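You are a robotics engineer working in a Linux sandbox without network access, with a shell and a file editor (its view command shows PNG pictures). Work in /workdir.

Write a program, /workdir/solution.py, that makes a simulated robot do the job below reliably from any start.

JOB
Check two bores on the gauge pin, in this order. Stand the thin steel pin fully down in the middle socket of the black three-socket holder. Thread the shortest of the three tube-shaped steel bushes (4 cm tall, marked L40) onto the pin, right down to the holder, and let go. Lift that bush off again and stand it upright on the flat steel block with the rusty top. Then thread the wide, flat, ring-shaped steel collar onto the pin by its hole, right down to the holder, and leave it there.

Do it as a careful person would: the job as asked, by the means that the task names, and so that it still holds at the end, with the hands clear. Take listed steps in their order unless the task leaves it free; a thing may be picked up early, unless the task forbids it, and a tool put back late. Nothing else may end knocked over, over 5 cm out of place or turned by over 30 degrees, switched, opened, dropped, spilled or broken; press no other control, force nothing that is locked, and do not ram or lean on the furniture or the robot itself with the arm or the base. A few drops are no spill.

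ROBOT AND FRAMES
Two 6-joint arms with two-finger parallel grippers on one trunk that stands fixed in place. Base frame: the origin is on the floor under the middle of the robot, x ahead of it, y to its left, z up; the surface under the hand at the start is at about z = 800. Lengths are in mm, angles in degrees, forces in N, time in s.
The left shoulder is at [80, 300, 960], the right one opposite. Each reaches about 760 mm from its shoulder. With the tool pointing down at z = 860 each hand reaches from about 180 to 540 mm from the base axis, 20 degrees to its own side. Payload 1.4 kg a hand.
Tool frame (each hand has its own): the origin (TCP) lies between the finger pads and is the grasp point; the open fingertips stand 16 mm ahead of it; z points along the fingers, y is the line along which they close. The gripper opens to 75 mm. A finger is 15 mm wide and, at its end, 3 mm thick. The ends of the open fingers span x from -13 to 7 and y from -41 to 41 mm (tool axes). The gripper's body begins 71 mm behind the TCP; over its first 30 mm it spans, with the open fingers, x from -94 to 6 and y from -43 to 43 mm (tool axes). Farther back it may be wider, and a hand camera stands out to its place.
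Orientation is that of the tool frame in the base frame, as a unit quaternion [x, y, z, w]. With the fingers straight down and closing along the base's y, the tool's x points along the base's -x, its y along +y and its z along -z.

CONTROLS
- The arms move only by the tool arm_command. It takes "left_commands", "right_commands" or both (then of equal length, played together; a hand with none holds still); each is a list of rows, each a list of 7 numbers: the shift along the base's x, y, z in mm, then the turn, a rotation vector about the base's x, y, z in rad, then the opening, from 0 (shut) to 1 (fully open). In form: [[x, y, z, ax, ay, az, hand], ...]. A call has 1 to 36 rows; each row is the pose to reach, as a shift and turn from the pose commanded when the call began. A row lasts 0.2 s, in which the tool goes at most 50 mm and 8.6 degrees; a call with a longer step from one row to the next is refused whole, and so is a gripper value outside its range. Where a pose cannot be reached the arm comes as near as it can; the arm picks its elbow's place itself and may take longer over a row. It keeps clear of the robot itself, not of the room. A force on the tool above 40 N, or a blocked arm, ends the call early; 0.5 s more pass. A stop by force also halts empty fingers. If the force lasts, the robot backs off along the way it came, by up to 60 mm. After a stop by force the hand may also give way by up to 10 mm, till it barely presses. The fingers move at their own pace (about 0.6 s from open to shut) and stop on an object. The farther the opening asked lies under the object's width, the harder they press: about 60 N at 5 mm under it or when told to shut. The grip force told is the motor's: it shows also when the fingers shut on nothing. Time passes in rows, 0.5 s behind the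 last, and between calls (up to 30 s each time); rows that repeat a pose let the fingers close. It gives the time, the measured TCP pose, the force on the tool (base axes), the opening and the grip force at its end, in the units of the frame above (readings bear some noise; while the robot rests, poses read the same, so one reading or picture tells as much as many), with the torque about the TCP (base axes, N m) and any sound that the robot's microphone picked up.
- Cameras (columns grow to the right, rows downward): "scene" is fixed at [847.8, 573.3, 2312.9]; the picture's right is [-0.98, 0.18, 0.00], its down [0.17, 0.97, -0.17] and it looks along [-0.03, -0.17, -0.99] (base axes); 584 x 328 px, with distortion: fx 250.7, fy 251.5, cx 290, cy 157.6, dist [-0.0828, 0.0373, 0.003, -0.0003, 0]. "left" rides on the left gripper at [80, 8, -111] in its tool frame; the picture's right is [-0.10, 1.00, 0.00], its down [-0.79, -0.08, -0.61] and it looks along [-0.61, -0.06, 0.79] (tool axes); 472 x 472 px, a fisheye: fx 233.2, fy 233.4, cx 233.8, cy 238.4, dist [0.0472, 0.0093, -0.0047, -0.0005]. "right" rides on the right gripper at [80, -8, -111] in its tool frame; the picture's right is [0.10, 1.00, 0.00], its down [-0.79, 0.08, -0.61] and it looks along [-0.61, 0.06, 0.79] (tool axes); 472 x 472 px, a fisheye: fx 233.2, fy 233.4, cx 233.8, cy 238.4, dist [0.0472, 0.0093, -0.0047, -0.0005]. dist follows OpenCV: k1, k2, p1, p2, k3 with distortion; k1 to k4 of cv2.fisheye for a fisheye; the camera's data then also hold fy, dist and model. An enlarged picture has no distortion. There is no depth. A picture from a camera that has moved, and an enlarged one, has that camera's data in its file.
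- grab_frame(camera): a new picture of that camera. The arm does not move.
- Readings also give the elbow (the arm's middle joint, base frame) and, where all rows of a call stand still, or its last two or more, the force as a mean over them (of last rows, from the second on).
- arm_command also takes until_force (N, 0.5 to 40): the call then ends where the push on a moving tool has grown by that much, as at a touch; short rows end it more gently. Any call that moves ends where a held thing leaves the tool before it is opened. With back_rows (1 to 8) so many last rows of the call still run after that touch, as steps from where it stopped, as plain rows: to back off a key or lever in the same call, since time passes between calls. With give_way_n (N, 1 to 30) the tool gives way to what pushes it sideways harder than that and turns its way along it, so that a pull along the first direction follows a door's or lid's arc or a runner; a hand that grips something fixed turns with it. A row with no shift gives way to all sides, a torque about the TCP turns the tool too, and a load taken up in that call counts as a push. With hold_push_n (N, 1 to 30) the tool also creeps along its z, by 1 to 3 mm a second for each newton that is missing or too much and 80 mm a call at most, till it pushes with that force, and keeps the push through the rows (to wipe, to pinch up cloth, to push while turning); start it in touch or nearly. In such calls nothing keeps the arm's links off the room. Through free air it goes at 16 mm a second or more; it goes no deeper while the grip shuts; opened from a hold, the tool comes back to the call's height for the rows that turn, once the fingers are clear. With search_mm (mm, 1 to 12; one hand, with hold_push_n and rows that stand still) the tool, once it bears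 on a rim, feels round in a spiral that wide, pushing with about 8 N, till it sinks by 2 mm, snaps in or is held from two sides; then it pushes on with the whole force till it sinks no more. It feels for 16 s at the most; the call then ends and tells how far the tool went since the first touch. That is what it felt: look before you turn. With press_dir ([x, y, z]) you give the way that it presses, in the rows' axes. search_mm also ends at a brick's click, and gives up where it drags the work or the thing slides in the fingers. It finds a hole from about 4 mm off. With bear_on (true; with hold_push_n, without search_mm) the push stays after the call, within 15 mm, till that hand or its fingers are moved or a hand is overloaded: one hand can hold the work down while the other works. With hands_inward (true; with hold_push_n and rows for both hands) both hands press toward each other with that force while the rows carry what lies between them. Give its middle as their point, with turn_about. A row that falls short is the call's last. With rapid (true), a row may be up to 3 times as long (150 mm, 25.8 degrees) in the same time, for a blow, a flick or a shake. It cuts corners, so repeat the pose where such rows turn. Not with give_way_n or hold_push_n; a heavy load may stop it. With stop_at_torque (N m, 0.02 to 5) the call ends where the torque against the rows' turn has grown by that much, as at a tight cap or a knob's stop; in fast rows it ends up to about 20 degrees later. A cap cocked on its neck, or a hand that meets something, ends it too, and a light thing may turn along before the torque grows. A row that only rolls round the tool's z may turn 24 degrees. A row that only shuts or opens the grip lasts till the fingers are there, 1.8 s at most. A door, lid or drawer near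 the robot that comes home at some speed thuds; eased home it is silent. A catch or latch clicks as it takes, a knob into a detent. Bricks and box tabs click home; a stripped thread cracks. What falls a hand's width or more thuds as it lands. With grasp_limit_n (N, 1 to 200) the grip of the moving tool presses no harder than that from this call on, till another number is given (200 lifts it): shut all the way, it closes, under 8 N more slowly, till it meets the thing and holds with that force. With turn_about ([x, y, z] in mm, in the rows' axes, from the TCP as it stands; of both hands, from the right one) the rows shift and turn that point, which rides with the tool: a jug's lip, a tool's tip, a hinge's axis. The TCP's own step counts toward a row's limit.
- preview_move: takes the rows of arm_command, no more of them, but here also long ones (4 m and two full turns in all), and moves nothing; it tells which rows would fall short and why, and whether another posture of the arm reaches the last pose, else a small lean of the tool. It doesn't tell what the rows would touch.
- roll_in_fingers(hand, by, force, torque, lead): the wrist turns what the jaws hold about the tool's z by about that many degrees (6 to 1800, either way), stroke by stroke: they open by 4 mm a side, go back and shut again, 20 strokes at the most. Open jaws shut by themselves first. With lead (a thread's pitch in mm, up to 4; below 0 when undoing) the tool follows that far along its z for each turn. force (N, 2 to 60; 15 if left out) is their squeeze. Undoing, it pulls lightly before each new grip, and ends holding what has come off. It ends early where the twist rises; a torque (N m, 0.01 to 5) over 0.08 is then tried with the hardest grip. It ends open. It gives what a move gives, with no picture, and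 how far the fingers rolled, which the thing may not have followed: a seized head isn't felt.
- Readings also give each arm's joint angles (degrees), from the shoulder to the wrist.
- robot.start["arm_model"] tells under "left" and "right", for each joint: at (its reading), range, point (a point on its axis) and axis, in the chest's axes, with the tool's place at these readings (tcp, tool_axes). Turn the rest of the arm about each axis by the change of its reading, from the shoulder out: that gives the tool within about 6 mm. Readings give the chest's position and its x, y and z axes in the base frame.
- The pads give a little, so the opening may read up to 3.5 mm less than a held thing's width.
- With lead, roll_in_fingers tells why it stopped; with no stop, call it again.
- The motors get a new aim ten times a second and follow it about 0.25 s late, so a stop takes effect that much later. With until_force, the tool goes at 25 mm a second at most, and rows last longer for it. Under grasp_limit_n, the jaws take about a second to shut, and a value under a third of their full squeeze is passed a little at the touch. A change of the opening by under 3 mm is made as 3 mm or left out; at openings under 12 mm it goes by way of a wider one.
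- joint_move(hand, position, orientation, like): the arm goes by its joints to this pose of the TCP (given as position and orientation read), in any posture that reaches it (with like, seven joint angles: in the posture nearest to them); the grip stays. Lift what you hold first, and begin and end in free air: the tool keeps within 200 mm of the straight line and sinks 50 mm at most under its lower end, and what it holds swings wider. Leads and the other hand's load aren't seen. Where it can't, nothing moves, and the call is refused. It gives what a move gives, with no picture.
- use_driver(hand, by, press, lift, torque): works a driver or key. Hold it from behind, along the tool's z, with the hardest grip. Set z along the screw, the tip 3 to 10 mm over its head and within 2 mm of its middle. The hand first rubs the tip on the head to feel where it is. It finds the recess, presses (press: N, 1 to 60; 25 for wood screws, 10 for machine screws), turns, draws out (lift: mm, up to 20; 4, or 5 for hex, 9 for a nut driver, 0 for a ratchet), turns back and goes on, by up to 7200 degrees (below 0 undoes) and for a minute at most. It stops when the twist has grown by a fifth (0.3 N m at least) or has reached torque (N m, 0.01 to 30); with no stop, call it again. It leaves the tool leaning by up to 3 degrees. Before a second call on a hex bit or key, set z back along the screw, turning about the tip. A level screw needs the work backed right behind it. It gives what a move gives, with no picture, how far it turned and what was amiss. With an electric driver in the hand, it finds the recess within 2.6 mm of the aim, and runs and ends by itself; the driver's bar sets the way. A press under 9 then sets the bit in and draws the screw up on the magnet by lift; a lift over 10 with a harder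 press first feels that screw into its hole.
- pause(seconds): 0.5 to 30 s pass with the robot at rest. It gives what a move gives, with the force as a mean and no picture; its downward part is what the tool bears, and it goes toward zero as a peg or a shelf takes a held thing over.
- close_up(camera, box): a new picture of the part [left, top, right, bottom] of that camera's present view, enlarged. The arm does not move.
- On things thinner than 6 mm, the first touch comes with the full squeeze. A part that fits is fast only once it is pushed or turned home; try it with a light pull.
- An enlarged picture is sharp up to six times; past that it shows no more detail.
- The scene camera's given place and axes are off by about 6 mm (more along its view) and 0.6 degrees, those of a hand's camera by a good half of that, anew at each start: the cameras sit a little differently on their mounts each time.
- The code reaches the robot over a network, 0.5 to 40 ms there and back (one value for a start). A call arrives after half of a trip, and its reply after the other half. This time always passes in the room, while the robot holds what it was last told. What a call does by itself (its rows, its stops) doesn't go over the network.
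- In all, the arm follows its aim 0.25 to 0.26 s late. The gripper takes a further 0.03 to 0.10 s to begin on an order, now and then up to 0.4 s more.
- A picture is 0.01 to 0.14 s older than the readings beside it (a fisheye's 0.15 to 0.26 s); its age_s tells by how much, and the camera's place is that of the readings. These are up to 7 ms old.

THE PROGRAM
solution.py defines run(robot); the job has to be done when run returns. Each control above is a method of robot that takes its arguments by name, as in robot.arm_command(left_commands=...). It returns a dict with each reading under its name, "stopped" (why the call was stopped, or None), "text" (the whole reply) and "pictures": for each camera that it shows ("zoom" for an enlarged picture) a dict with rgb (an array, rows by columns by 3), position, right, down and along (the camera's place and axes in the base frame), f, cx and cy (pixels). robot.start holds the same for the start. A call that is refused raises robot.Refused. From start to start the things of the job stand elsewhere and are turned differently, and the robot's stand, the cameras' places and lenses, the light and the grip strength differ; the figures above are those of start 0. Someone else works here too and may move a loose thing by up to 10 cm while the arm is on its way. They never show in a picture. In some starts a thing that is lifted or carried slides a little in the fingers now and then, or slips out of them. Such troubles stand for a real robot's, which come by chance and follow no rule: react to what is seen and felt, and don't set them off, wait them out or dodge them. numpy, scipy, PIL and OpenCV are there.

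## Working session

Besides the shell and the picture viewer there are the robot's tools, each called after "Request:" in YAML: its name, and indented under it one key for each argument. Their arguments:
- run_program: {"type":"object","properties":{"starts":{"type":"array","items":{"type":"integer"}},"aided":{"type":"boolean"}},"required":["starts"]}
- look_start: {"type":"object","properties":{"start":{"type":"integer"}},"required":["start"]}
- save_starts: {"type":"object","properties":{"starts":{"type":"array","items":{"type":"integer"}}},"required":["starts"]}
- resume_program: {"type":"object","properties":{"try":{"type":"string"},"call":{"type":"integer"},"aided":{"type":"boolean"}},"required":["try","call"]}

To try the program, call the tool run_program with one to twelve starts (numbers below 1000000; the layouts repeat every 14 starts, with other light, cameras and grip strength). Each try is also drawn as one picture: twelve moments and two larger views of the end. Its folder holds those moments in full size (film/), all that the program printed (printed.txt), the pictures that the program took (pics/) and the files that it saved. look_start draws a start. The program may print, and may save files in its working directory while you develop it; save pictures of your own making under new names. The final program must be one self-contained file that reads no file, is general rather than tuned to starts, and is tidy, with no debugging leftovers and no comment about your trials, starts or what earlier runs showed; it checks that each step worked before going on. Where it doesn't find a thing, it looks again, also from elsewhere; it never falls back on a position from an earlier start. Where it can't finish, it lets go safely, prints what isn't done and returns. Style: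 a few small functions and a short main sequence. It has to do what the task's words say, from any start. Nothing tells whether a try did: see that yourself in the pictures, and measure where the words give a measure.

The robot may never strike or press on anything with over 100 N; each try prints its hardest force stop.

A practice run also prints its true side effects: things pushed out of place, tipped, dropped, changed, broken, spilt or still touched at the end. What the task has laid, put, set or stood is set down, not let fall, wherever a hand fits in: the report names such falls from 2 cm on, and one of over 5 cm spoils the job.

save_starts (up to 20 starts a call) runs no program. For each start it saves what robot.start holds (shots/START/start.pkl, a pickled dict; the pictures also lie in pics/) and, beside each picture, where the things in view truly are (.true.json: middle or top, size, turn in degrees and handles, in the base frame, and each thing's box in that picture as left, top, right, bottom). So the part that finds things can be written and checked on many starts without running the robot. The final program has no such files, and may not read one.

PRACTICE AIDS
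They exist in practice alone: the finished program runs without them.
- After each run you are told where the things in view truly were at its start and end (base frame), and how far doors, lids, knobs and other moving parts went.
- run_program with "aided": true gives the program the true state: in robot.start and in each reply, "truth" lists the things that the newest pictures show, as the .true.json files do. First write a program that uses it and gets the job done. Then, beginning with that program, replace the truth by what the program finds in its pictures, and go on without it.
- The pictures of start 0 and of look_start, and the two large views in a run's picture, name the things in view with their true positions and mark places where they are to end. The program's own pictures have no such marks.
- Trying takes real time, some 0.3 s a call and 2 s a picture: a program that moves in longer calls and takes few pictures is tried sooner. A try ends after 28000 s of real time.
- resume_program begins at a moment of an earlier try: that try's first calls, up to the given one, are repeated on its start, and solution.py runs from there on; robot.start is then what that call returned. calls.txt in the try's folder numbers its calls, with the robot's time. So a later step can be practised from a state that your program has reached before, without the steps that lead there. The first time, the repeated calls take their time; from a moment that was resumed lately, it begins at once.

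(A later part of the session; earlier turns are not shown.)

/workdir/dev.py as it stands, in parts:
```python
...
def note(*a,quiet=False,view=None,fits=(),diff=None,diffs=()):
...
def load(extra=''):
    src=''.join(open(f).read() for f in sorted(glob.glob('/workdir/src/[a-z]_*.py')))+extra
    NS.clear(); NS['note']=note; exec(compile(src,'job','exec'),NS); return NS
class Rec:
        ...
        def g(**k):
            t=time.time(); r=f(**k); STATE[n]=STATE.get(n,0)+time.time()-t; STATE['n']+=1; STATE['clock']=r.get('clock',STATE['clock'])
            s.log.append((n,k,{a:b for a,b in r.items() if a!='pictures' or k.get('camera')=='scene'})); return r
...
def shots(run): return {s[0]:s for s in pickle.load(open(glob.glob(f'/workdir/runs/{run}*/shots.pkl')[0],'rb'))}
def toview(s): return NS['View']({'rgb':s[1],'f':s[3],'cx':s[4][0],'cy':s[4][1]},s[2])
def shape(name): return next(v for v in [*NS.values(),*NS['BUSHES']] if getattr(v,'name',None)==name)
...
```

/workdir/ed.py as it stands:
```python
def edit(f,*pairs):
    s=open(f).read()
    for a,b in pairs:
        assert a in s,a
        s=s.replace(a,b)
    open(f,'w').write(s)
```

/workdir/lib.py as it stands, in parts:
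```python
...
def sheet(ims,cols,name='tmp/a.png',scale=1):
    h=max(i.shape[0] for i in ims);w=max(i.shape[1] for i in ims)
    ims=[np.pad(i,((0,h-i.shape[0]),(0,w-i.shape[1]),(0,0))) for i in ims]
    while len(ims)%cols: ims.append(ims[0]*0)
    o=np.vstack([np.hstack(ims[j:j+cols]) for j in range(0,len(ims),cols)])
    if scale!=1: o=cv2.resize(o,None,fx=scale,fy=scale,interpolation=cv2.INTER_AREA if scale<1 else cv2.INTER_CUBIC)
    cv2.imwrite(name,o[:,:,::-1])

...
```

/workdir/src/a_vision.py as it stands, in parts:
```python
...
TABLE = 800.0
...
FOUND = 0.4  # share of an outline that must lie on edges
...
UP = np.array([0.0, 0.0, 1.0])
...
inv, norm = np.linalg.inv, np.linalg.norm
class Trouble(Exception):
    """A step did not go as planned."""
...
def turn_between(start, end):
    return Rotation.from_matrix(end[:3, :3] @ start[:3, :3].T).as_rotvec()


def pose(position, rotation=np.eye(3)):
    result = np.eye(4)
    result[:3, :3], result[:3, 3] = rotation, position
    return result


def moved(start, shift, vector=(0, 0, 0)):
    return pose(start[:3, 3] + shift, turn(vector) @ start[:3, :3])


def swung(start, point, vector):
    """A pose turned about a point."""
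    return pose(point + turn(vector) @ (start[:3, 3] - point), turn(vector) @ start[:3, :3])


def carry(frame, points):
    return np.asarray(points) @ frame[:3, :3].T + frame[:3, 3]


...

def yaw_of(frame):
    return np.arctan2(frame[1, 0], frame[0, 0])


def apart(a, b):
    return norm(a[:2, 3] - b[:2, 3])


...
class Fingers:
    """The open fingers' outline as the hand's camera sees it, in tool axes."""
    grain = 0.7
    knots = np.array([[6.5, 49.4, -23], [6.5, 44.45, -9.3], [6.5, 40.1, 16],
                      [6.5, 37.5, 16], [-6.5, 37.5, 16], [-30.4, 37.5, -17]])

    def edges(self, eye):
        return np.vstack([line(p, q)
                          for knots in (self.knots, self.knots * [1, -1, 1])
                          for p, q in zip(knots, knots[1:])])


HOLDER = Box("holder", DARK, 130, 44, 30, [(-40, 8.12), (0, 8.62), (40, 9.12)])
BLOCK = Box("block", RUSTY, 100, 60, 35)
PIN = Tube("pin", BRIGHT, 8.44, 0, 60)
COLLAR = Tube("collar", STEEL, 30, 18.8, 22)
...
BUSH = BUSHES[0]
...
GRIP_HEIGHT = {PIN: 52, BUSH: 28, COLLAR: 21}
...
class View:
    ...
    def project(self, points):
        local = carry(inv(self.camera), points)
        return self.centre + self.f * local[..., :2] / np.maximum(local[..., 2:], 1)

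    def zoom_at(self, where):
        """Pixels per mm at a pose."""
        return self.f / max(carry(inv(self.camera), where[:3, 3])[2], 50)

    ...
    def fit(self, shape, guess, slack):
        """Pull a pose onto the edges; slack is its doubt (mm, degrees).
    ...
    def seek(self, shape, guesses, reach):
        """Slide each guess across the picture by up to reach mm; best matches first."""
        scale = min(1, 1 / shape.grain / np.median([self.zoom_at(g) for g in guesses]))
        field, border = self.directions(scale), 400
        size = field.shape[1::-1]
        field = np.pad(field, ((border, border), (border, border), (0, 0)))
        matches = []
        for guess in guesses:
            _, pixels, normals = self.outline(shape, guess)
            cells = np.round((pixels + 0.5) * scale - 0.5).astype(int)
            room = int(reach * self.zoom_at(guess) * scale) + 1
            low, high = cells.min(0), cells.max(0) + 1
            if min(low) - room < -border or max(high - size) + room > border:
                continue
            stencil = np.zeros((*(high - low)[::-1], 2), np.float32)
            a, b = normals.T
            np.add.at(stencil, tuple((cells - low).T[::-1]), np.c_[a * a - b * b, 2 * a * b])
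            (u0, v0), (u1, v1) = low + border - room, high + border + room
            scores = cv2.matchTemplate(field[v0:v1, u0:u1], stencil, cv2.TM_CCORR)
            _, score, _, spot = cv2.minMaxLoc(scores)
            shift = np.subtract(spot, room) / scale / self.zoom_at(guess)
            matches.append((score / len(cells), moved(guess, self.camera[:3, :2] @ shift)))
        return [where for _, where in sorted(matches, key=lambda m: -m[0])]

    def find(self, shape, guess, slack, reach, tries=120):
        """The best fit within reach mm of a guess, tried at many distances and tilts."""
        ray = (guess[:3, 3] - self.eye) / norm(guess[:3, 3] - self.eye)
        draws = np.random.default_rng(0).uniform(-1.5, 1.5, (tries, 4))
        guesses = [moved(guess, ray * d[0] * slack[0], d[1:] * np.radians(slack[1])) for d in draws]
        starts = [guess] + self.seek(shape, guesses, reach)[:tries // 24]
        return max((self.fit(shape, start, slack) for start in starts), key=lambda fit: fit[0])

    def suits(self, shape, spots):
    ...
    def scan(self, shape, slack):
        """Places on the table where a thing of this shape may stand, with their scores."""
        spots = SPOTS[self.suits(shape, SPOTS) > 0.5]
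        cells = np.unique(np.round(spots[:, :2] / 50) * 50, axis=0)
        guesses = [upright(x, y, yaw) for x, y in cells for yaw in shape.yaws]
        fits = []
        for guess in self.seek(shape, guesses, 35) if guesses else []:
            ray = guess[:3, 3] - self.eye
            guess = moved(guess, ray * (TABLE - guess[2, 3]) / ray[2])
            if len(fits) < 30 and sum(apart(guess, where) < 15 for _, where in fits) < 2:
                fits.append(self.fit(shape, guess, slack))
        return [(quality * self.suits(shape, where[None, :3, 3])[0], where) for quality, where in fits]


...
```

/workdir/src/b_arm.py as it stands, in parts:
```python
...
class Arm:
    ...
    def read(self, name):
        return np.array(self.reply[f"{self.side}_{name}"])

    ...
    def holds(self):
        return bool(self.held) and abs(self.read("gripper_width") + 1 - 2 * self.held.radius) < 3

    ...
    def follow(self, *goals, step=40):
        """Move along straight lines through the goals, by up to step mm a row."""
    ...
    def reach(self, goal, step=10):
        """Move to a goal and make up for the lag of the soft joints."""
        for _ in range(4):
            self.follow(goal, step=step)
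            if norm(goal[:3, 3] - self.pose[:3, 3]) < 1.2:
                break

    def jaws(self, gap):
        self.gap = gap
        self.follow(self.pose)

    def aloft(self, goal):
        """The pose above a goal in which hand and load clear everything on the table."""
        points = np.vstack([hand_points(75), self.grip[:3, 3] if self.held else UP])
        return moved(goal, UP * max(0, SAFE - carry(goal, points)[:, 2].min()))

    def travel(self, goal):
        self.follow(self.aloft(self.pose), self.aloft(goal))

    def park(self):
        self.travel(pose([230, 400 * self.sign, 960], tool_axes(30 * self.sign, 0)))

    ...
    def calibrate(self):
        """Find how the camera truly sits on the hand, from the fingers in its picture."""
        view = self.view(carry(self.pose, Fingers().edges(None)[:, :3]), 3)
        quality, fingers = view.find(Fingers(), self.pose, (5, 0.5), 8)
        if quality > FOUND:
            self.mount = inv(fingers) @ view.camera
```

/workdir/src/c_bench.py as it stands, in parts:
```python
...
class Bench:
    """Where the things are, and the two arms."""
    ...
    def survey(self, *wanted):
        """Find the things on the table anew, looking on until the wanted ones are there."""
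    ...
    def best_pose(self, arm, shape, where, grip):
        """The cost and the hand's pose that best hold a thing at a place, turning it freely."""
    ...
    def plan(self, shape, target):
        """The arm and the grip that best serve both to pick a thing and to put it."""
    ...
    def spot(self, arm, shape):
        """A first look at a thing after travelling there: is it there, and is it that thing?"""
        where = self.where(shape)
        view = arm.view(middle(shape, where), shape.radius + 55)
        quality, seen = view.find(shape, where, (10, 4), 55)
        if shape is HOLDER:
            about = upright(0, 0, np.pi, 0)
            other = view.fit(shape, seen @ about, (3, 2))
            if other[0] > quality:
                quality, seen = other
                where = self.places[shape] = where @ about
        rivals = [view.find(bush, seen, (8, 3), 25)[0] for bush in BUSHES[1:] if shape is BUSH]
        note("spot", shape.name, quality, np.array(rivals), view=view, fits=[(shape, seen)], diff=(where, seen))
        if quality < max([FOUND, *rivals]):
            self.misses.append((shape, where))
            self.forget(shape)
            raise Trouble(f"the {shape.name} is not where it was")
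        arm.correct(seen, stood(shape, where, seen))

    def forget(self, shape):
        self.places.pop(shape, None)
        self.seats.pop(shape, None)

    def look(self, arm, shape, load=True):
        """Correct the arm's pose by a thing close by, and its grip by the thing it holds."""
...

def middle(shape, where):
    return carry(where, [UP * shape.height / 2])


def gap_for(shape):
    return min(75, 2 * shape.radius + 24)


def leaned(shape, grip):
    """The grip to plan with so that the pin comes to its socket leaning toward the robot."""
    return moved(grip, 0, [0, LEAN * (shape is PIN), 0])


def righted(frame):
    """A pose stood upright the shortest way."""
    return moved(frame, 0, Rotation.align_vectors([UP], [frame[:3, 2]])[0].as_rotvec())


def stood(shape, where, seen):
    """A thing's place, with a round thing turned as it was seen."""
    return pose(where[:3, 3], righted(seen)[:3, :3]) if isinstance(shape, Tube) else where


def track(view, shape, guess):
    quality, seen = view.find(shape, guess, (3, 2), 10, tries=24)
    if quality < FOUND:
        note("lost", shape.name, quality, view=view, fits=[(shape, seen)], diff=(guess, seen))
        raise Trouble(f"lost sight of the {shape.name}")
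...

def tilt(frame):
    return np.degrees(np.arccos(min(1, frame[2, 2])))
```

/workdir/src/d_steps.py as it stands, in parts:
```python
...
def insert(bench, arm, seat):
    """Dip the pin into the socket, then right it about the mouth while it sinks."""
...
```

View /workdir/tmp/a.png

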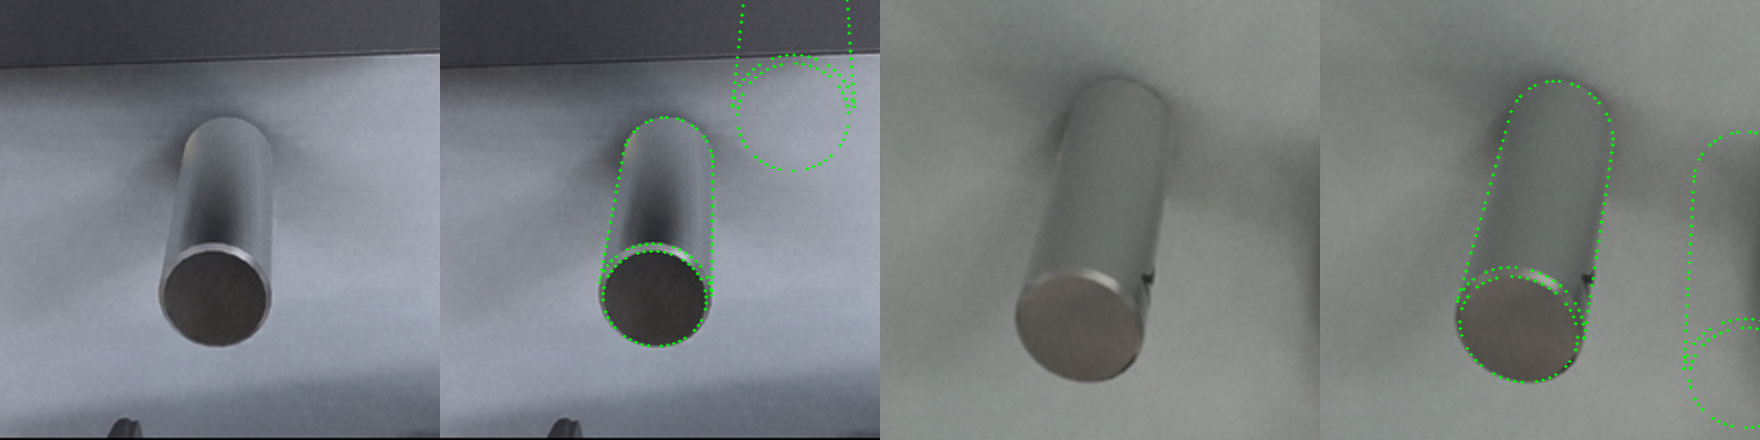

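```bash
cd /workdir; python - <<'E'
from ed import edit
edit('src/a_vision.py',
("""            shift = np.subtract(spot, room) / scale / self.zoom_at(guess)
            matches.append((score / len(cells), moved(guess, self.camera[:3, :2] @ shift)))
""","""            shift = self.camera[:3, :2] @ np.subtract(spot, room) / scale / self.zoom_at(guess)
            ray = guess[:3, 3] - self.eye
            matches.append((score / len(cells), swung(guess, self.eye, np.cross(ray, shift) / (ray @ ray))))
"""))
E
cat > tmp/t21.py <<'E'
import sys,glob,re; sys.path.insert(0,'/workdir')
import dev,time
from lib import sheet
globals().update(dev.load())
rng=np.random.default_rng(1)
for d in sorted(glob.glob('runs/01[1-9]*')):
    try: S=dev.shots(d[5:]); L=open(d+'/notes.txt').read()
    except: continue
    seen=set()
    for n,name,q in re.findall(r'\[(\d+) \d+s\] spot (\S+(?: L40)?) (\S+)',L):
        if name in seen: continue
        seen.add(name)
        s=S[int(n)]; v=dev.toview(s); g=s[6][0]; sh=dev.shape(name); out=[]
        for slack,tries in (((10,4),120),((10,6),240),((10,7),480)):
            t=time.time(); qq,w=v.find(sh,g,slack,55,tries); t=time.time()-t
            q2,w2=v.find(sh,w,(4,2),6,48)
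            out.append('%.2f>%.2f %.1fs'%(qq,q2,t))
        print(d[5:],n,name,q,*out,(w2[:3,3]-g[:3,3]).round(),np.degrees(turn_between(g,w2)).round(),sep='  ')
E
python tmp/t21.py
```

```text
014_start30  14  holder  0.91  0.91>0.91 0.8s  0.91>0.91 1.6s  0.91>0.91 3.1s  [10. -0. -5.]  [ 1.  4. -2.]
014_start30  16  pin  0.75  0.75>0.75 0.5s  0.76>0.76 1.0s  0.76>0.76 2.0s  [1. 0. 0.]  [-2. -0.  6.]
015_start32  12  holder  0.90  0.90>0.90 0.8s  0.90>0.90 1.6s  0.90>0.90 3.1s  [-9.  9. -1.]  [ 1.  1. -3.]
015_start32  14  pin  0.66  0.66>0.66 0.5s  0.66>0.66 1.0s  0.66>0.66 2.0s  [-1.  8.  1.]  [0. 1. 1.]
015_start33  12  holder  0.92  0.92>0.92 0.8s  0.92>0.92 1.6s  0.92>0.92 3.1s  [-6. 14. -1.]  [ 1.  2. -2.]
015_start33  14  pin  0.78  0.78>0.78 0.5s  0.82>0.82 1.0s  0.82>0.82 2.0s  [ 6.  5. -1.]  [-0. -0.  3.]
015_start39  14  holder  0.89  0.89>0.89 0.8s  0.89>0.89 1.6s  0.89>0.89 3.3s  [ 5. -2.  2.]  [-3.  1. -2.]
015_start39  16  pin  0.81  0.81>0.81 0.5s  0.81>0.81 1.0s  0.81>0.81 2.0s  [5. 7. 1.]  [ 0. -2. -1.]
016_start42  14  pin  0.40  0.84>0.84 0.5s  0.72>0.83 1.0s  0.39>0.42 1.9s  [ -9.  -8. -31.]  [-2. -9. -5.]
016_start43  14  pin  0.20  0.63>0.63 0.5s  0.63>0.63 1.0s  0.63>0.63 2.0s  [-13. -28.  -0.]  [0. 1. 3.]
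016_start45  11  pin  0.89  0.89>0.89 0.5s  0.90>0.89 1.0s  0.90>0.89 2.0s  [ -1. -14.  -1.]  [-2.  0. -8.]
016_start45  28  holder  0.94  0.94>0.94 0.8s  0.94>0.94 1.0s  0.94>0.94 1.8s  [-4. -9.  1.]  [-0.  1. -0.]
016_start45  74  bush L40  0.77  0.77>0.77 0.5s  0.77>0.77 0.9s  0.78>0.77 1.5s  [ 4. -5.  3.]  [-2. -1.  5.]
```

```bash
cd /workdir; python - <<'E'
from ed import edit
edit('src/a_vision.py',
("""        starts = [guess] + self.seek(shape, guesses, reach)[:tries // 24]
        return max((self.fit(shape, start, slack) for start in starts), key=lambda fit: fit[0])
""","""        starts = [guess] + self.spread(shape, self.seek(shape, guesses, reach), tries // 24)
        return max((self.fit(shape, start, slack) for start in starts), key=lambda fit: fit[0])
"""),
("""    def find(self, shape, guess, slack, reach, tries=120):""",
"""    def spread(self, shape, poses, count, alike=3):
        \"\"\"The first so many poses, with only a few at any one spot of the picture.\"\"\"
        kept, spots = [], np.zeros((0, 2))
        for where in poses:
            spot = self.project(middle(shape, where))
            if len(kept) < count and sum(norm(spots - spot, axis=1) < 12 * self.zoom_at(where)) < alike:
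                kept, spots = kept + [where], np.r_[spots, spot]
        return kept

    def find(self, shape, guess, slack, reach, tries=120):"""),
("""        fits = []
        for guess in self.seek(shape, guesses, 35) if guesses else []:
            ray = guess[:3, 3] - self.eye
            guess = moved(guess, ray * (TABLE - guess[2, 3]) / ray[2])
            if len(fits) < 30 and sum(apart(guess, where) < 15 for _, where in fits) < 2:
                fits.append(self.fit(shape, guess, slack))
""","""        fits = []
        for guess in self.spread(shape, self.seek(shape, guesses, 35), 30, 2) if guesses else []:
            ray = guess[:3, 3] - self.eye
            fits.append(self.fit(shape, righted(moved(guess, ray * (TABLE - guess[2, 3]) / ray[2])), slack))
"""),
("""def yaw_of(frame):""","""def righted(frame):
    \"\"\"A pose stood upright the shortest way.\"\"\"
    return moved(frame, 0, Rotation.align_vectors([UP], [frame[:3, 2]])[0].as_rotvec())


def tilt(frame):
    return np.degrees(np.arccos(min(1, frame[2, 2])))


def middle(shape, where):
    return carry(where, [UP * shape.height / 2])


def yaw_of(frame):"""),
("""    grain = 0.7
""","""    grain, height = 0.7, 0
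"""))
edit('src/c_bench.py',
("""def middle(shape, where):
    return carry(where, [UP * shape.height / 2])


""",""),
("""def righted(frame):
    \"\"\"A pose stood upright the shortest way.\"\"\"
    return moved(frame, 0, Rotation.align_vectors([UP], [frame[:3, 2]])[0].as_rotvec())


""",""),
("""

def tilt(frame):
    return np.degrees(np.arccos(min(1, frame[2, 2])))
""",""))
E
python tmp/t21.py | grep -E "start4[235]"; cat tmp/t8.py; python -c "
from lib import *
import glob
sheet([cv2.imread(f'runs/016_start45/v{n:03d}.jpg')[:,:,::-1] for n in (67,74,90,93,98,100,104,106)],4)"
```

```text
016_start42  14  pin  0.40  0.84>0.84 0.4s  0.84>0.84 0.6s  0.50>0.72 1.2s  [ 29. -26.   7.]  [-3. -6. -4.]
016_start43  14  pin  0.20  0.63>0.63 0.5s  0.63>0.63 1.1s  0.63>0.63 2.1s  [-13. -28.  -0.]  [  0.   1. -12.]
016_start45  11  pin  0.89  0.89>0.89 0.5s  0.89>0.89 0.9s  0.89>0.89 1.8s  [ -1. -14.  -1.]  [-2.  0. -2.]
016_start45  28  holder  0.94  0.94>0.94 0.7s  0.94>0.94 1.3s  0.94>0.94 2.6s  [-4. -9.  1.]  [-0.  1. -0.]
016_start45  74  bush L40  0.77  0.77>0.78 0.6s  0.77>0.77 1.1s  0.77>0.77 2.0s  [ 4. -5.  3.]  [ -2.  -2. -11.]
import sys,time; sys.path.insert(0,'/workdir'); sys.path.insert(0,'/workdir/src')
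import lib,pickle
from a_vision import *
S=pickle.load(open('tmp/scenes.pkl','rb'))
names={'holder':'pin holder','block':'flat steel block','pin':'gauge pin','collar':'steel collar','bush L40':'steel bush40','bush L50':'steel bush50','bush L60':'steel bush60','stub':'flanged stub'}
STUB=Tube('stub',STEEL,37,0,12)
for s,p in S.items():
    v=View(p,camera_pose(p)); T=lib.truth(s); t=time.time(); o_=''
    for sh in (HOLDER,BLOCK,COLLAR,BUSH,PIN,STUB):
        r=sorted(v.scan(sh,(10,2)),key=lambda f:-f[0])
        def who(o):
            n=min((n for n in T if 'centre' in T[n]),key=lambda n:norm(o[:2,3]-T[n]['centre'][:2])); d=o[:2,3]-T[n]['centre'][:2]
            return (n if norm(d)<45 else '-')
        good=[q for q,o in r if who(o)==names[sh.name]]+[0]; bad=[(q,who(o)) for q,o in r if who(o)!=names[sh.name]]+[(0,'')]
        o_+='| %s %.2f (%.2f %-4s) '%(sh.name[:4],good[0],bad[0][0],bad[0][1][-4:])
    print('%2d'%s,o_,round(time.time()-t,1))
```

View /workdir/tmp/a.png

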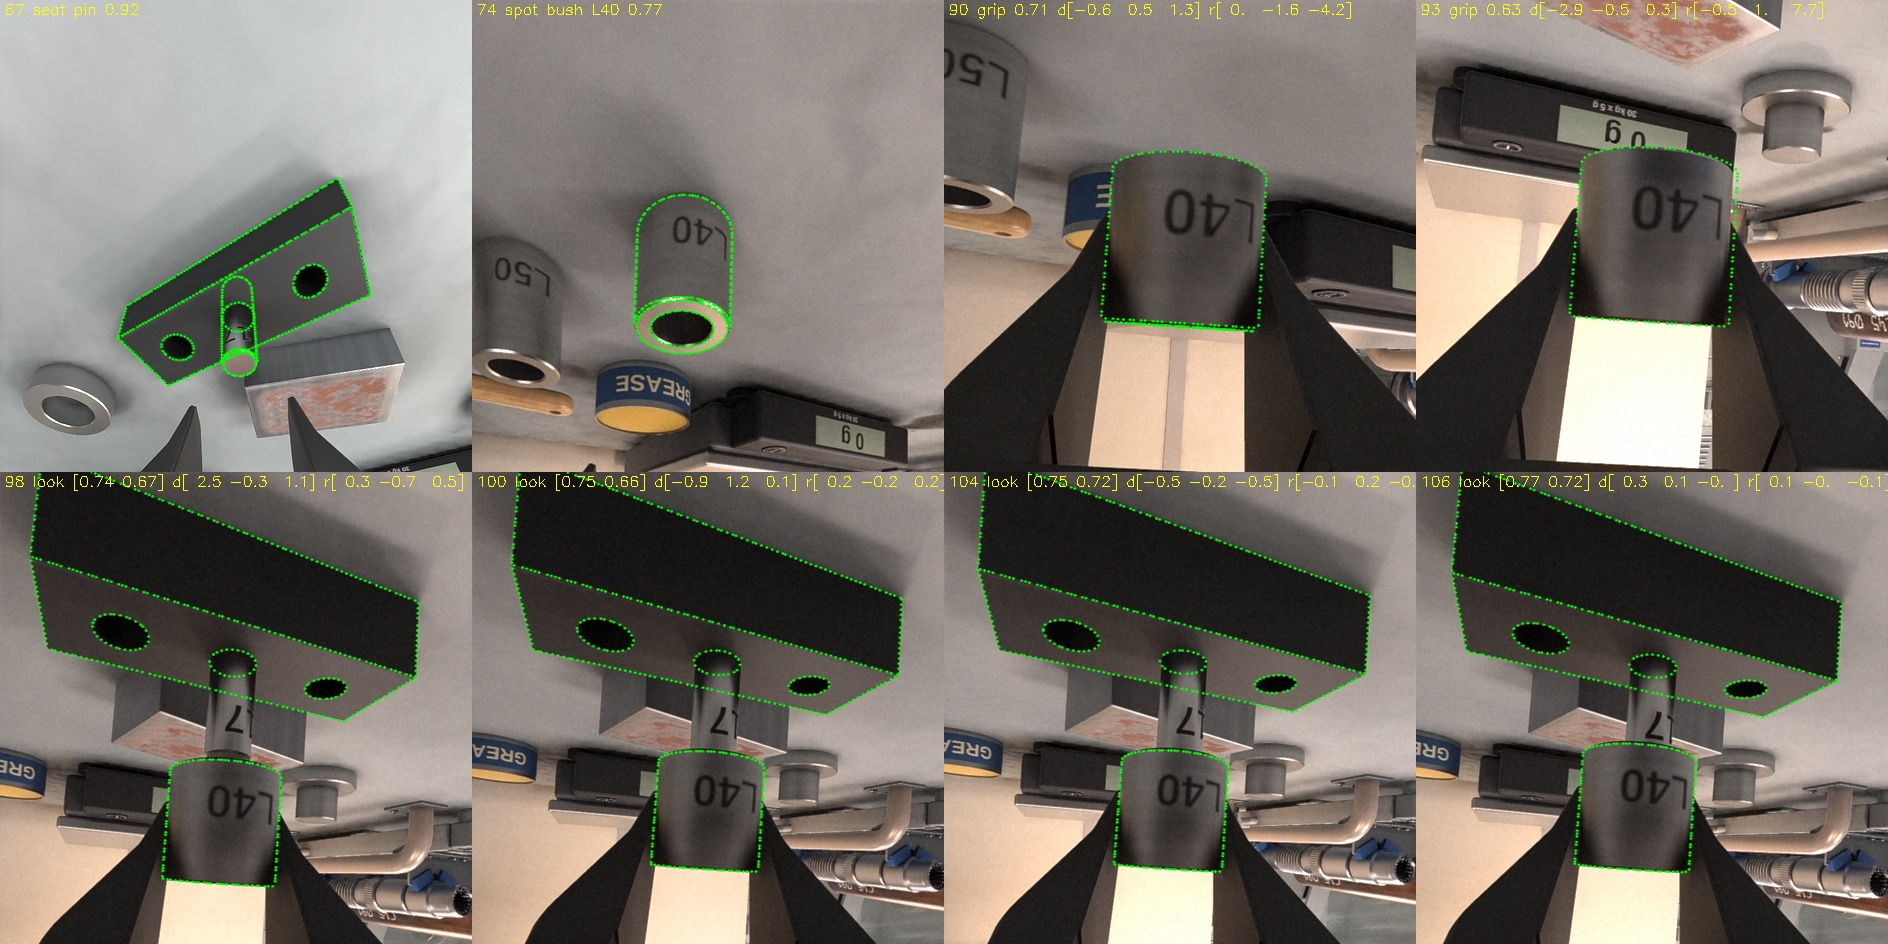

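```bash
cd /workdir; cat > src/d_steps.py <<'E'


# ---------------------------------------------------------------- handling

def pick(bench, arm, shape, grip):
    _, goal = bench.best_pose(arm, shape, bench.where(shape), grip)
    arm.gap = gap_for(shape)
    arm.travel(goal)
    bench.spot(arm, shape)
    _, goal = bench.best_pose(arm, shape, bench.where(shape), grip)
    arm.reach(moved(goal, UP * (shape.height - GRIP_HEIGHT[shape] + 28)))
    bench.look(arm, shape)
    for _ in range(4):
        arm.reach(goal)
        bench.look(arm, shape)
        note("grasp error", arm.pose[:3, 3] - goal[:3, 3])
        if norm(arm.pose[:3, 3] - goal[:3, 3]) < 2.5:
            break
    else:
        raise Trouble(f"the fingers don't get round the {shape.name}")
    arm.held, arm.grip = shape, inv(arm.pose) @ bench.where(shape)
    bench.forget(shape)
    arm.jaws(0)
    note("width", arm.read("gripper_width"))
    if not arm.holds():
        raise Trouble(f"missed the {shape.name}")
    arm.follow(arm.aloft(arm.pose), step=10)


def check_grip(arm):
    """Find the held thing in the fingers, where it may have slid."""
    view = arm.view(middle(arm.held, arm.load), arm.held.radius + 35)
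    quality, seen = view.find(arm.held, arm.load, (4, 6), 18)
    note("grip", quality, view=view, fits=[(arm.held, seen)], diff=(arm.load, seen))
    if quality < FOUND:
        raise Trouble(f"can't see the {arm.held.name} in the fingers")
    arm.grip = inv(arm.pose) @ seen


def lower(bench, arm, base, foot, entry, room):
    """Lower the held thing's foot to a point in short steps, steering by sight.

    It passes the height of entry only within room mm of the middle.
    Returns the lead that the arm had in free air.
    """
    free = arm.lead
    for _ in range(30):
        bench.look(arm, base)
        height, aside = arm.load[2, 3], apart(arm.load, pose(foot))
        if height > entry + 3:
            free = arm.lead
        pressed = (free - arm.lead)[2]
        note("lower", arm.load[:3, 3] - foot, np.degrees(arm.load[:2, 2]), arm.read("force"), arm.lead - free)
        if height - foot[2] < (3 if pressed > 6 else 0.8) and aside < room + 3:
            return free
        if pressed > 14:
            break
        if height < entry - 2:
            goal = max(height - 12, foot[2] - 1.5)
        elif aside < room:
            goal = max(height - 10, min(entry + 2, height - 4), foot[2] - 1.5)
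        else:
            goal = min(height, max(height - 10, (height + entry + 4) / 2))
        upright_hand = righted(arm.pose @ leaned(arm.held, arm.grip))[:3, :3]
        arm.follow(pose([*foot[:2], goal], upright_hand) @ inv(leaned(arm.held, arm.grip)), step=5)
    raise Trouble(f"the {arm.held.name} doesn't go down on the {base.name}")


def dip(bench, arm, mouth, inward):
    """Slide the leaning pin's low edge along the socket's mouth till it catches."""
    for _ in range(14):
        miss = mouth - arm.load[:3, 3]
        short, height = miss @ inward, -miss[2]
        note("dip", np.array([short, miss @ arm.pose[:3, 1], height]), arm.read("force"), arm.lead)
        if short < 1.2 and height < -0.5:
            return
        if short < -0.8:
            break
        ahead = min(2, 4 - short) if height < 1.5 else -short
        shift = miss * [1, 1, 0] + ahead * inward - UP * (height + 1 if height > 1.2 else 0.7)
        arm.follow(moved(arm.pose, shift), step=2)
        bench.look(arm, HOLDER, load=False)
    raise Trouble("the pin doesn't catch in the socket")


def sink(bench, arm, mouth, floor):
    """Right the dipped pin about the socket's mouth and let it down."""
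    for drop in (3, 4, 6, 6, 6, 5, 4, 3):
        left = arm.load[2, 3] - floor
        if left < 1:
            break
        righting = turn_between(arm.load, righted(arm.load))
        shares = np.linspace(0, 1, int(norm(righting) / 0.025) + 2)[1:]
        arm.follow(*(moved(swung(arm.pose, mouth, righting * share), -UP * min(drop, left + 1) * share)
                     for share in shares), step=2)
        bench.look(arm, HOLDER, load=False)
        note("sink", arm.load[:3, 3] - mouth, np.degrees(arm.load[:2, 2]), arm.read("force"), arm.lead)
    if arm.load[2, 3] > mouth[2] - 10:
        raise Trouble("the pin doesn't go down its socket")


def put(bench, arm, base, height):
    shape, seat = arm.held, moved(bench.where(base), UP * height)
    check_grip(arm)
    arm.travel(bench.best_pose(arm, shape, seat, leaned(shape, arm.grip))[1])
    bench.spot(arm, base)
    check_grip(arm)
    if shape is PIN:
        mouth, inward = seat[:3, 3] + UP * (base.height - height), np.cross(UP, arm.pose[:3, 1])
        free = lower(bench, arm, base, mouth - 4.5 * inward + 0.7 * UP, mouth[2], 2.5)
        dip(bench, arm, mouth, inward)
        sink(bench, arm, mouth, seat[2, 3])
    elif base is HOLDER:
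        top = bench.where(PIN)[2, 3] + PIN.height
        free = lower(bench, arm, base, seat[:3, 3], top, (shape.bore - PIN.radius) / 2)
    else:
        free = lower(bench, arm, base, seat[:3, 3], seat[2, 3], 4)
    arm.follow(moved(arm.pose, free - arm.lead))
    arm.held, bench.seats[shape] = None, (base, height)
    arm.jaws(gap_for(shape))
    arm.follow(arm.aloft(arm.pose), step=10)
    check_seat(bench, arm, shape)


def check_seat(bench, arm, shape):
    """See that a thing stands where it was put."""
    base, _ = bench.seats[shape]
    view = arm.view(middle(base, bench.where(base)), base.radius + 30)
    under = view.find(base, bench.where(base), (6, 3), 25)
    guess = under[1] @ inv(bench.where(base)) @ bench.where(shape)
    quality, seen = view.find(shape, guess, (3, 2), 15)
    note("seat", shape.name, under[0], quality, view=view, fits=[(base, under[1]), (shape, seen)], diff=(guess, seen))


# ------------------------------------------------------------------ the job

def transfer(bench, shape, base, height):
    """Take a thing and stand it on a base, with its foot so high over the base's."""
    for _ in range(4):
        arm = next((arm for arm in bench.arms if arm.held), None)
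        try:
            if not arm or base not in bench.places:
                bench.survey(shape, base)
            if not arm:
                arm, grip = bench.plan(shape, moved(bench.where(base), UP * height))
                pick(bench, arm, shape, grip)
            put(bench, arm, base, height)
            return True
        except Trouble as trouble:
            print(trouble)
            note("TROUBLE", trouble)
            if arm and not arm.holds():
                arm.held = None
                arm.jaws(gap_for(shape))
            if arm:
                arm.follow(arm.aloft(arm.pose), step=10)
    return False


STEPS = [("stand the pin in the middle socket", PIN, HOLDER, 6),
         ("thread the L40 bush onto the pin", BUSH, HOLDER, HOLDER.height),
         ("stand that bush on the block", BUSH, BLOCK, BLOCK.height),
         ("thread the collar onto the pin", COLLAR, HOLDER, HOLDER.height)]


def run(robot):
    bench = Bench(robot)
    for arm in bench.arms:
        arm.park()
        arm.calibrate()
    steps = list(STEPS)
    while steps and transfer(bench, *steps[0][1:]):
        steps.pop(0)
    for arm in bench.arms:
        arm.park()
    print("Not done: " + "; ".join(step[0] for step in steps) if steps else "Done.")
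E
python - <<'E'
from ed import edit
edit('/workdir/src/c_bench.py',("""        quality, seen = view.find(shape, where, (10, 4), 55)
""","""        quality, seen = view.find(shape, view.find(shape, where, (10, 6), 55, 240)[1], (5, 3), 6)
"""))
E
sed -i "s#sys.path.insert(0,'/workdir/src')##; s#^from a_vision import \*#import dev; globals().update(dev.load())#; s#^STUB=.*##; s#'stub':#\"stub's flange\":#" tmp/t8.py; python tmp/t8.py
```

```text
14 | hold 0.83 (0.58 -   ) | bloc 0.83 (0.42 -   ) | coll 0.73 (0.37 stub) | bush 0.79 (0.68 sh50) | pin 0.68 (0.47 stub) | stub 0.72 (0.34 llar)  15.3
16 | hold 0.85 (0.65  key) | bloc 0.80 (0.13 -   ) | coll 0.72 (0.33 sh40) | bush 0.73 (0.67 sh50) | pin 0.72 (0.44 -   ) | stub 0.79 (0.37 llar)  13.5
18 | hold 0.86 (0.53 -   ) | bloc 0.91 (0.47 -   ) | coll 0.71 (0.39 sh40) | bush 0.81 (0.75 sh50) | pin 0.77 (0.49 stub) | stub 0.68 (0.28 llar)  10.5
19 | hold 0.83 (0.57 -   ) | bloc 0.91 (0.29 -   ) | coll 0.74 (0.34 sh40) | bush 0.79 (0.72 sh50) | pin 0.72 (0.43 -   ) | stub 0.67 (0.31 -   )  11.0
21 | hold 0.81 (0.53 -   ) | bloc 0.69 (0.13 -   ) | coll 0.64 (0.32 sh40) | bush 0.69 (0.67 sh60) | pin 0.66 (0.43 stub) | stub 0.65 (0.26 lder)  13.7
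22 | hold 0.75 (0.38 eter) | bloc 0.93 (0.19 -   ) | coll 0.89 (0.37 -   ) | bush 0.61 (0.56 sh60) | pin 0.66 (0.44 -   ) | stub 0.00 (0.86 -   )  10.0
24 | hold 0.79 (0.42 -   ) | bloc 0.69 (0.23 -   ) | coll 0.67 (0.51 -   ) | bush 0.68 (0.64 stub) | pin 0.45 (0.51 -   ) | stub 0.61 (0.38 -   )  10.4
25 | hold 0.81 (0.62 -   ) | bloc 0.83 (0.16 -   ) | coll 0.75 (0.33 sh40) | bush 0.72 (0.60 sh50) | pin 0.68 (0.51 -   ) | stub 0.57 (0.25 llar)  9.5
26 | hold 0.84 (0.50 -   ) | bloc 0.78 (0.06 eter) | coll 0.71 (0.36 sh40) | bush 0.78 (0.72 sh50) | pin 0.73 (0.48 stub) | stub 0.72 (0.35 llar)  13.8
 1 | hold 0.83 (0.57  key) | bloc 0.81 (0.14 -   ) | coll 0.70 (0.34 sh40) | bush 0.76 (0.66 sh50) | pin 0.71 (0.39  key) | stub 0.64 (0.27 -   )  13.7
 3 | hold 0.85 (0.43 eter) | bloc 0.79 (0.12 -   ) | coll 0.76 (0.36 -   ) | bush 0.79 (0.71 sh50) | pin 0.76 (0.44 -   ) | stub 0.00 (0.69 -   )  12.5
 4 | hold 0.75 (0.48  key) | bloc 0.84 (0.23 -   ) | coll 0.85 (0.29 stub) | bush 0.72 (0.57 sh60) | pin 0.76 (0.46  key) | stub 0.66 (0.32 llar)  13.6
 5 | hold 0.80 (0.56 -   ) | bloc 0.93 (0.40 -   ) | coll 0.78 (0.39 stub) | bush 0.59 (0.53 sh60) | pin 0.61 (0.41 -   ) | stub 0.82 (0.28 -   )  15.1
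```

Request:
run_program:
  starts: [42,43,45,46]

```text
start 42: the program crashed; ended at 149 s after 111 calls; force stops 2, the hardest at 40 N; side effects: none; picture: runs/017_start42/film.png
truly, at the start (base frame, mm): gauge pin middle [478.0, 142.0, 830.0], turned 94.0 degrees; middle pin socket top [430.0, 118.0, 806.0], turned -90.0 degrees; steel bush middle [485.0, 2.0, 820.0], turned -141.0 degrees; front middle pallet nest top [1473.0, 865.0, 820.0], turned -90.0 degrees; flat steel block middle [573.0, 157.0, 817.0], turned 96.0 degrees; steel collar middle [339.0, -143.0, 811.0], turned 75.0 degrees; pin holder middle [430.0, 118.0, 815.0], turned -90.0 degrees; flanged stub middle [615.0, 288.0, 822.0], turned -90.0 degrees; steel bush middle [615.0, -187.0, 830.0], turned -84.0 degrees; field meter middle [650.0, -317.0, 821.0], turned -90.0 degrees; steel bush middle [650.0, -107.0, 825.0], turned -92.0 degrees; wire brush middle [740.0, -202.0, 820.0], turned -88.0 degrees; tare key middle [703.0, 106.0, 850.0], slid to -0.0 (shut 0.0, open 2.0); demagnetiser switch middle [789.0, -344.0, 836.0], turned to -22.0 degrees (shut -22.0, open 22.0); height gauge middle [590.0, -670.0, 1047.0], turned -90.0 degrees; gauge probe middle [565.0, -670.0, 1055.0], slid to 0.0 (shut 0.0, open 105.0)
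truly, at the end (base frame, mm): gauge pin middle [416.0, 123.0, 836.0], turned 68.0 degrees; middle pin socket top [417.0, 123.0, 806.0], turned -90.0 degrees; steel bush middle [485.0, 2.0, 820.0], turned -141.0 degrees; front middle pallet nest top [1473.0, 865.0, 820.0], turned -90.0 degrees; flat steel block middle [573.0, 157.0, 817.0], turned 96.0 degrees; steel collar middle [339.0, -143.0, 811.0], turned 75.0 degrees; pin holder middle [417.0, 123.0, 815.0], turned -90.0 degrees; steel bush middle [650.0, -107.0, 825.0], turned -92.0 degrees; steel bush middle [615.0, -187.0, 830.0], turned -84.0 degrees; tare key middle [703.0, 106.0, 850.0], slid to -0.0 (shut 0.0, open 2.0); grease tin middle [740.0, -7.0, 817.0], turned -90.0 degrees; flanged stub middle [615.0, 288.0, 822.0], turned -90.0 degrees; wire brush middle [740.0, -202.0, 820.0], turned -88.0 degrees; field meter middle [650.0, -317.0, 821.0], turned -90.0 degrees; parts scale middle [833.0, 178.0, 834.0], turned -90.0 degrees; gauge on button middle [531.0, -688.0, 1093.0], slid to -0.0 (shut 0.0, open 4.0)
truly, parts that move: tare key slides from 0 (shut) to 2 (open) mm: -0 at the start, -0 to -0 on the way, -0 at the end; demagnetiser switch turns from -22 (shut) to 22 (open) degrees: -22 at the start, -22 to -22 on the way, -22 at the end; gauge probe slides from 0 (shut) to 105 (open) mm: 0 at the start, 0 to 0 on the way, 0 at the end; field meter on key slides from 0 (shut) to 2 (open) mm: -0 at the start, -0 to -0 on the way, -0 at the end; gauge on button slides from 0 (shut) to 4 (open) mm: -0 at the start, -0 to -0 on the way, -0 at the end
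lost sight of the pin
lost sight of the pin
the left arm was stopped: stopped in row 2 (left hand): the force on the tool passed its limit at 40 N (the readings are from after the stop); the commanded pose is now the measured one
284 111
Traceback (most recent call last):
  File "job", line 787, in transfer
  File "job", line 652, in pick
  File "job", line 464, in reach
  File "job", line 459, in follow
Trouble: the left arm was stopped: stopped in row 2 (left hand): the force on the tool passed its limit at 40 N (the readings are from after the stop); the commanded pose is now the measured one

During handling of the above exception, another exception occurred:

Traceback (most recent call last):
  File "solution.py", line 6, in run
    try: NS['run'](R)
         ~~~~~~~~~^^^
  File "job", line 813, in run
  File "job", line 797, in transfer
  File "job", line 459, in follow
Trouble: the left arm was stopped: stopped in row 3 (left hand): the force on the tool passed its limit at 40 N (the readings are from after the stop); the commanded pose is now the measured one

start 43: the program ran to its end; ended at 230 s after 172 calls; force stops 0; side effects: none; picture: runs/017_start43/film.png
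truly, at the start (base frame, mm): gauge pin middle [526.0, 228.0, 830.0], turned 148.0 degrees; middle pin socket top [380.0, 128.0, 806.0], turned -90.0 degrees; steel bush middle [458.0, -21.0, 820.0], turned -90.0 degrees; front middle pallet nest top [1423.0, 865.0, 820.0], turned -90.0 degrees; flat steel block middle [545.0, 38.0, 817.0], turned 102.0 degrees; steel collar middle [430.0, -97.0, 811.0], turned -124.0 degrees; flanged stub middle [565.0, 298.0, 822.0], turned -90.0 degrees; pin holder middle [380.0, 128.0, 815.0], turned -90.0 degrees; field meter middle [600.0, -307.0, 821.0], turned -90.0 degrees; steel bush middle [565.0, -177.0, 830.0], turned -84.0 degrees; steel bush middle [600.0, -97.0, 825.0], turned -92.0 degrees; wire brush middle [690.0, -192.0, 820.0], turned -88.0 degrees; tare key middle [653.0, 116.0, 850.0], slid to -0.0 (shut 0.0, open 2.0); demagnetiser switch middle [739.0, -344.0, 836.0], turned to -22.0 degrees (shut -22.0, open 22.0); height gauge middle [540.0, -670.0, 1047.0], turned -90.0 degrees; parts scale middle [783.0, 188.0, 834.0], turned -90.0 degrees
truly, at the end (base frame, mm): gauge pin middle [364.0, 138.0, 836.0], turned 127.0 degrees; middle pin socket top [364.0, 138.0, 806.0], turned -91.0 degrees; steel bush middle [364.0, 137.0, 850.0], turned -60.0 degrees; front middle pallet nest top [1423.0, 865.0, 820.0], turned -90.0 degrees; flat steel block middle [545.0, 38.0, 817.0], turned 102.0 degrees; steel collar middle [430.0, -97.0, 811.0], turned -124.0 degrees; pin holder middle [364.0, 138.0, 815.0], turned -91.0 degrees; gauge zero button middle [481.0, -652.0, 1093.0], slid to -0.0 (shut 0.0, open 4.0); flanged stub middle [565.0, 298.0, 822.0], turned -90.0 degrees; gauge probe middle [515.0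, -670.0, 1055.0], slid to 0.0 (shut 0.0, open 105.0); gauge on button middle [481.0, -688.0, 1093.0], slid to -0.0 (shut 0.0, open 4.0); field meter middle [600.0, -307.0, 821.0], turned -90.0 degrees; height gauge middle [540.0, -670.0, 1047.0], turned -90.0 degrees; steel bush middle [565.0, -177.0, 830.0], turned -84.0 degrees; gauge lever middle [460.0, -724.0, 1157.0], turned to 0.0 degrees (shut 0.0, open 70.0)
truly, parts that move: tare key slides from 0 (shut) to 2 (open) mm: -0 at the start, -0 to -0 on the way, -0 at the end; demagnetiser switch turns from -22 (shut) to 22 (open) degrees: -22 at the start, -22 to -22 on the way, -22 at the end; field meter on key slides from 0 (shut) to 2 (open) mm: -0 at the start, -0 to -0 on the way, -0 at the end; gauge zero button slides from 0 (shut) to 4 (open) mm: -0 at the start, -0 to -0 on the way, -0 at the end; gauge probe slides from 0 (shut) to 105 (open) mm: 0 at the start, 0 to 0 on the way, 0 at the end; gauge on button slides from 0 (shut) to 4 (open) mm: -0 at the start, -0 to -0 on the way, -0 at the end; gauge lever turns from 0 (shut) to 70 (open) degrees: 0 at the start, 0 to 0 on the way, 0 at the end
the bush L40 is not where it was
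the bush L40 is not where it was
the bush L40 is not where it was
the bush L40 is not where it was
Not done: stand that bush on the block; thread the collar onto the pin
515 172

start 45: the program ran to its end; ended at 341 s after 250 calls; force stops 0; side effects: none; picture: runs/017_start45/film.png
truly, at the start (base frame, mm): gauge pin middle [572.0, 290.0, 830.0], turned -88.0 degrees; middle pin socket top [480.0, 133.0, 806.0], turned -90.0 degrees; steel bush middle [645.0, -31.0, 820.0], turned -84.0 degrees; front middle pallet nest top [1523.0, 865.0, 820.0], turned -90.0 degrees; flat steel block middle [559.0, 157.0, 817.0], turned 73.0 degrees; steel collar middle [488.0, -17.0, 811.0], turned -76.0 degrees; field meter on key middle [649.0, -340.0, 841.0], slid to -0.0 (shut 0.0, open 2.0); steel bush middle [665.0, -172.0, 830.0], turned -84.0 degrees; field meter middle [700.0, -302.0, 821.0], turned -90.0 degrees; steel bush middle [700.0, -92.0, 825.0], turned -92.0 degrees; wire brush middle [790.0, -187.0, 820.0], turned -88.0 degrees; pin holder middle [480.0, 133.0, 815.0], turned -90.0 degrees; demagnetiser switch middle [839.0, -344.0, 836.0], turned to -22.0 degrees (shut -22.0, open 22.0)
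truly, at the end (base frame, mm): gauge pin middle [458.0, 142.0, 836.0], turned -108.0 degrees; middle pin socket top [459.0, 142.0, 806.0], turned -88.0 degrees; steel bush middle [561.0, 156.0, 855.0], turned -16.0 degrees; front middle pallet nest top [1523.0, 865.0, 820.0], turned -90.0 degrees; flat steel block middle [559.0, 157.0, 817.0], turned 73.0 degrees; steel collar middle [462.0, 145.0, 841.0], turned -40.0 degrees; pin holder middle [459.0, 142.0, 815.0], turned -88.0 degrees; field meter on key middle [649.0, -340.0, 841.0], slid to -0.0 (shut 0.0, open 2.0)
truly, parts that move: field meter on key slides from 0 (shut) to 2 (open) mm: -0 at the start, -0 to -0 on the way, -0 at the end; demagnetiser switch turns from -22 (shut) to 22 (open) degrees: -22 at the start, -22 to -22 on the way, -22 at the end; tare key slides from 0 (shut) to 2 (open) mm: -0 at the start, -0 to -0 on the way, -0 at the end
the bush L40 is not where it was
lost sight of the bush L40
Done.
792 250

start 46: the program ran to its end; ended at 192 s after 129 calls; force stops 0; side effects: bush tipped; picture: runs/017_start46/film.png
truly, at the start (base frame, mm): gauge pin middle [390.0, 141.0, 830.0], turned 141.0 degrees; middle pin socket top [358.0, 20.0, 806.0], turned -90.0 degrees; steel bush middle [410.0, -190.0, 820.0], turned 115.0 degrees; front middle pallet nest top [1473.0, 865.0, 820.0], turned -90.0 degrees; flat steel block middle [540.0, 28.0, 817.0], turned 112.0 degrees; steel collar middle [362.0, -95.0, 811.0], turned 103.0 degrees; steel bush middle [543.0, -285.0, 830.0], turned -84.0 degrees; flanged stub middle [543.0, 190.0, 822.0], turned -90.0 degrees; steel bush middle [578.0, -205.0, 825.0], turned -92.0 degrees; field meter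 middle [578.0, -415.0, 821.0], turned -90.0 degrees; wire brush middle [668.0, -300.0, 820.0], turned -88.0 degrees; pin holder middle [358.0, 20.0, 815.0], turned -90.0 degrees; grease tin middle [668.0, -105.0, 817.0], turned -90.0 degrees; tare key middle [631.0, 8.0, 850.0], slid to -0.0 (shut 0.0, open 2.0); demagnetiser switch middle [789.0, -344.0, 836.0], turned to -22.0 degrees (shut -22.0, open 22.0); height gauge middle [590.0, -670.0, 1047.0], turned -90.0 degrees
truly, at the end (base frame, mm): gauge pin middle [351.0, 26.0, 836.0], turned 127.0 degrees; middle pin socket top [351.0, 26.0, 806.0], turned -90.0 degrees; steel bush middle [384.0, -219.0, 820.0], turned 160.0 degrees; front middle pallet nest top [1473.0, 865.0, 820.0], turned -90.0 degrees; flat steel block middle [540.0, 28.0, 817.0], turned 112.0 degrees; steel collar middle [362.0, -95.0, 811.0], turned 103.0 degrees; field meter on key middle [527.0, -453.0, 841.0], slid to -0.0 (shut 0.0, open 2.0); steel bush middle [543.0, -285.0, 830.0], turned -84.0 degrees; field meter middle [578.0, -415.0, 821.0], turned -90.0 degrees; flanged stub middle [543.0, 190.0, 822.0], turned -90.0 degrees; pin holder middle [351.0, 26.0, 815.0], turned -90.0 degrees; steel bush middle [578.0, -205.0, 825.0], turned -92.0 degrees; gauge on button middle [531.0, -688.0, 1093.0], slid to -0.0 (shut 0.0, open 4.0)
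truly, parts that move: tare key slides from 0 (shut) to 2 (open) mm: -0 at the start, -0 to -0 on the way, -0 at the end; demagnetiser switch turns from -22 (shut) to 22 (open) degrees: -22 at the start, -22 to -22 on the way, -22 at the end; gauge probe slides from 0 (shut) to 105 (open) mm: 0 at the start, 0 to 0 on the way, 0 at the end; field meter on key slides from 0 (shut) to 2 (open) mm: -0 at the start, -0 to -0 on the way, -0 at the end; gauge on button slides from 0 (shut) to 4 (open) mm: -0 at the start, -0 to -0 on the way, -0 at the end
the bush L40 is not where it was
the bush L40 is not where it was
the right arm was stopped: stopped in row 9 (right hand): the held thing left the tool; the commanded pose is now the measured one
the bush L40 is not where it was
Not done: thread the L40 bush onto the pin; stand that bush on the block; thread the collar onto the pin
381 129
```

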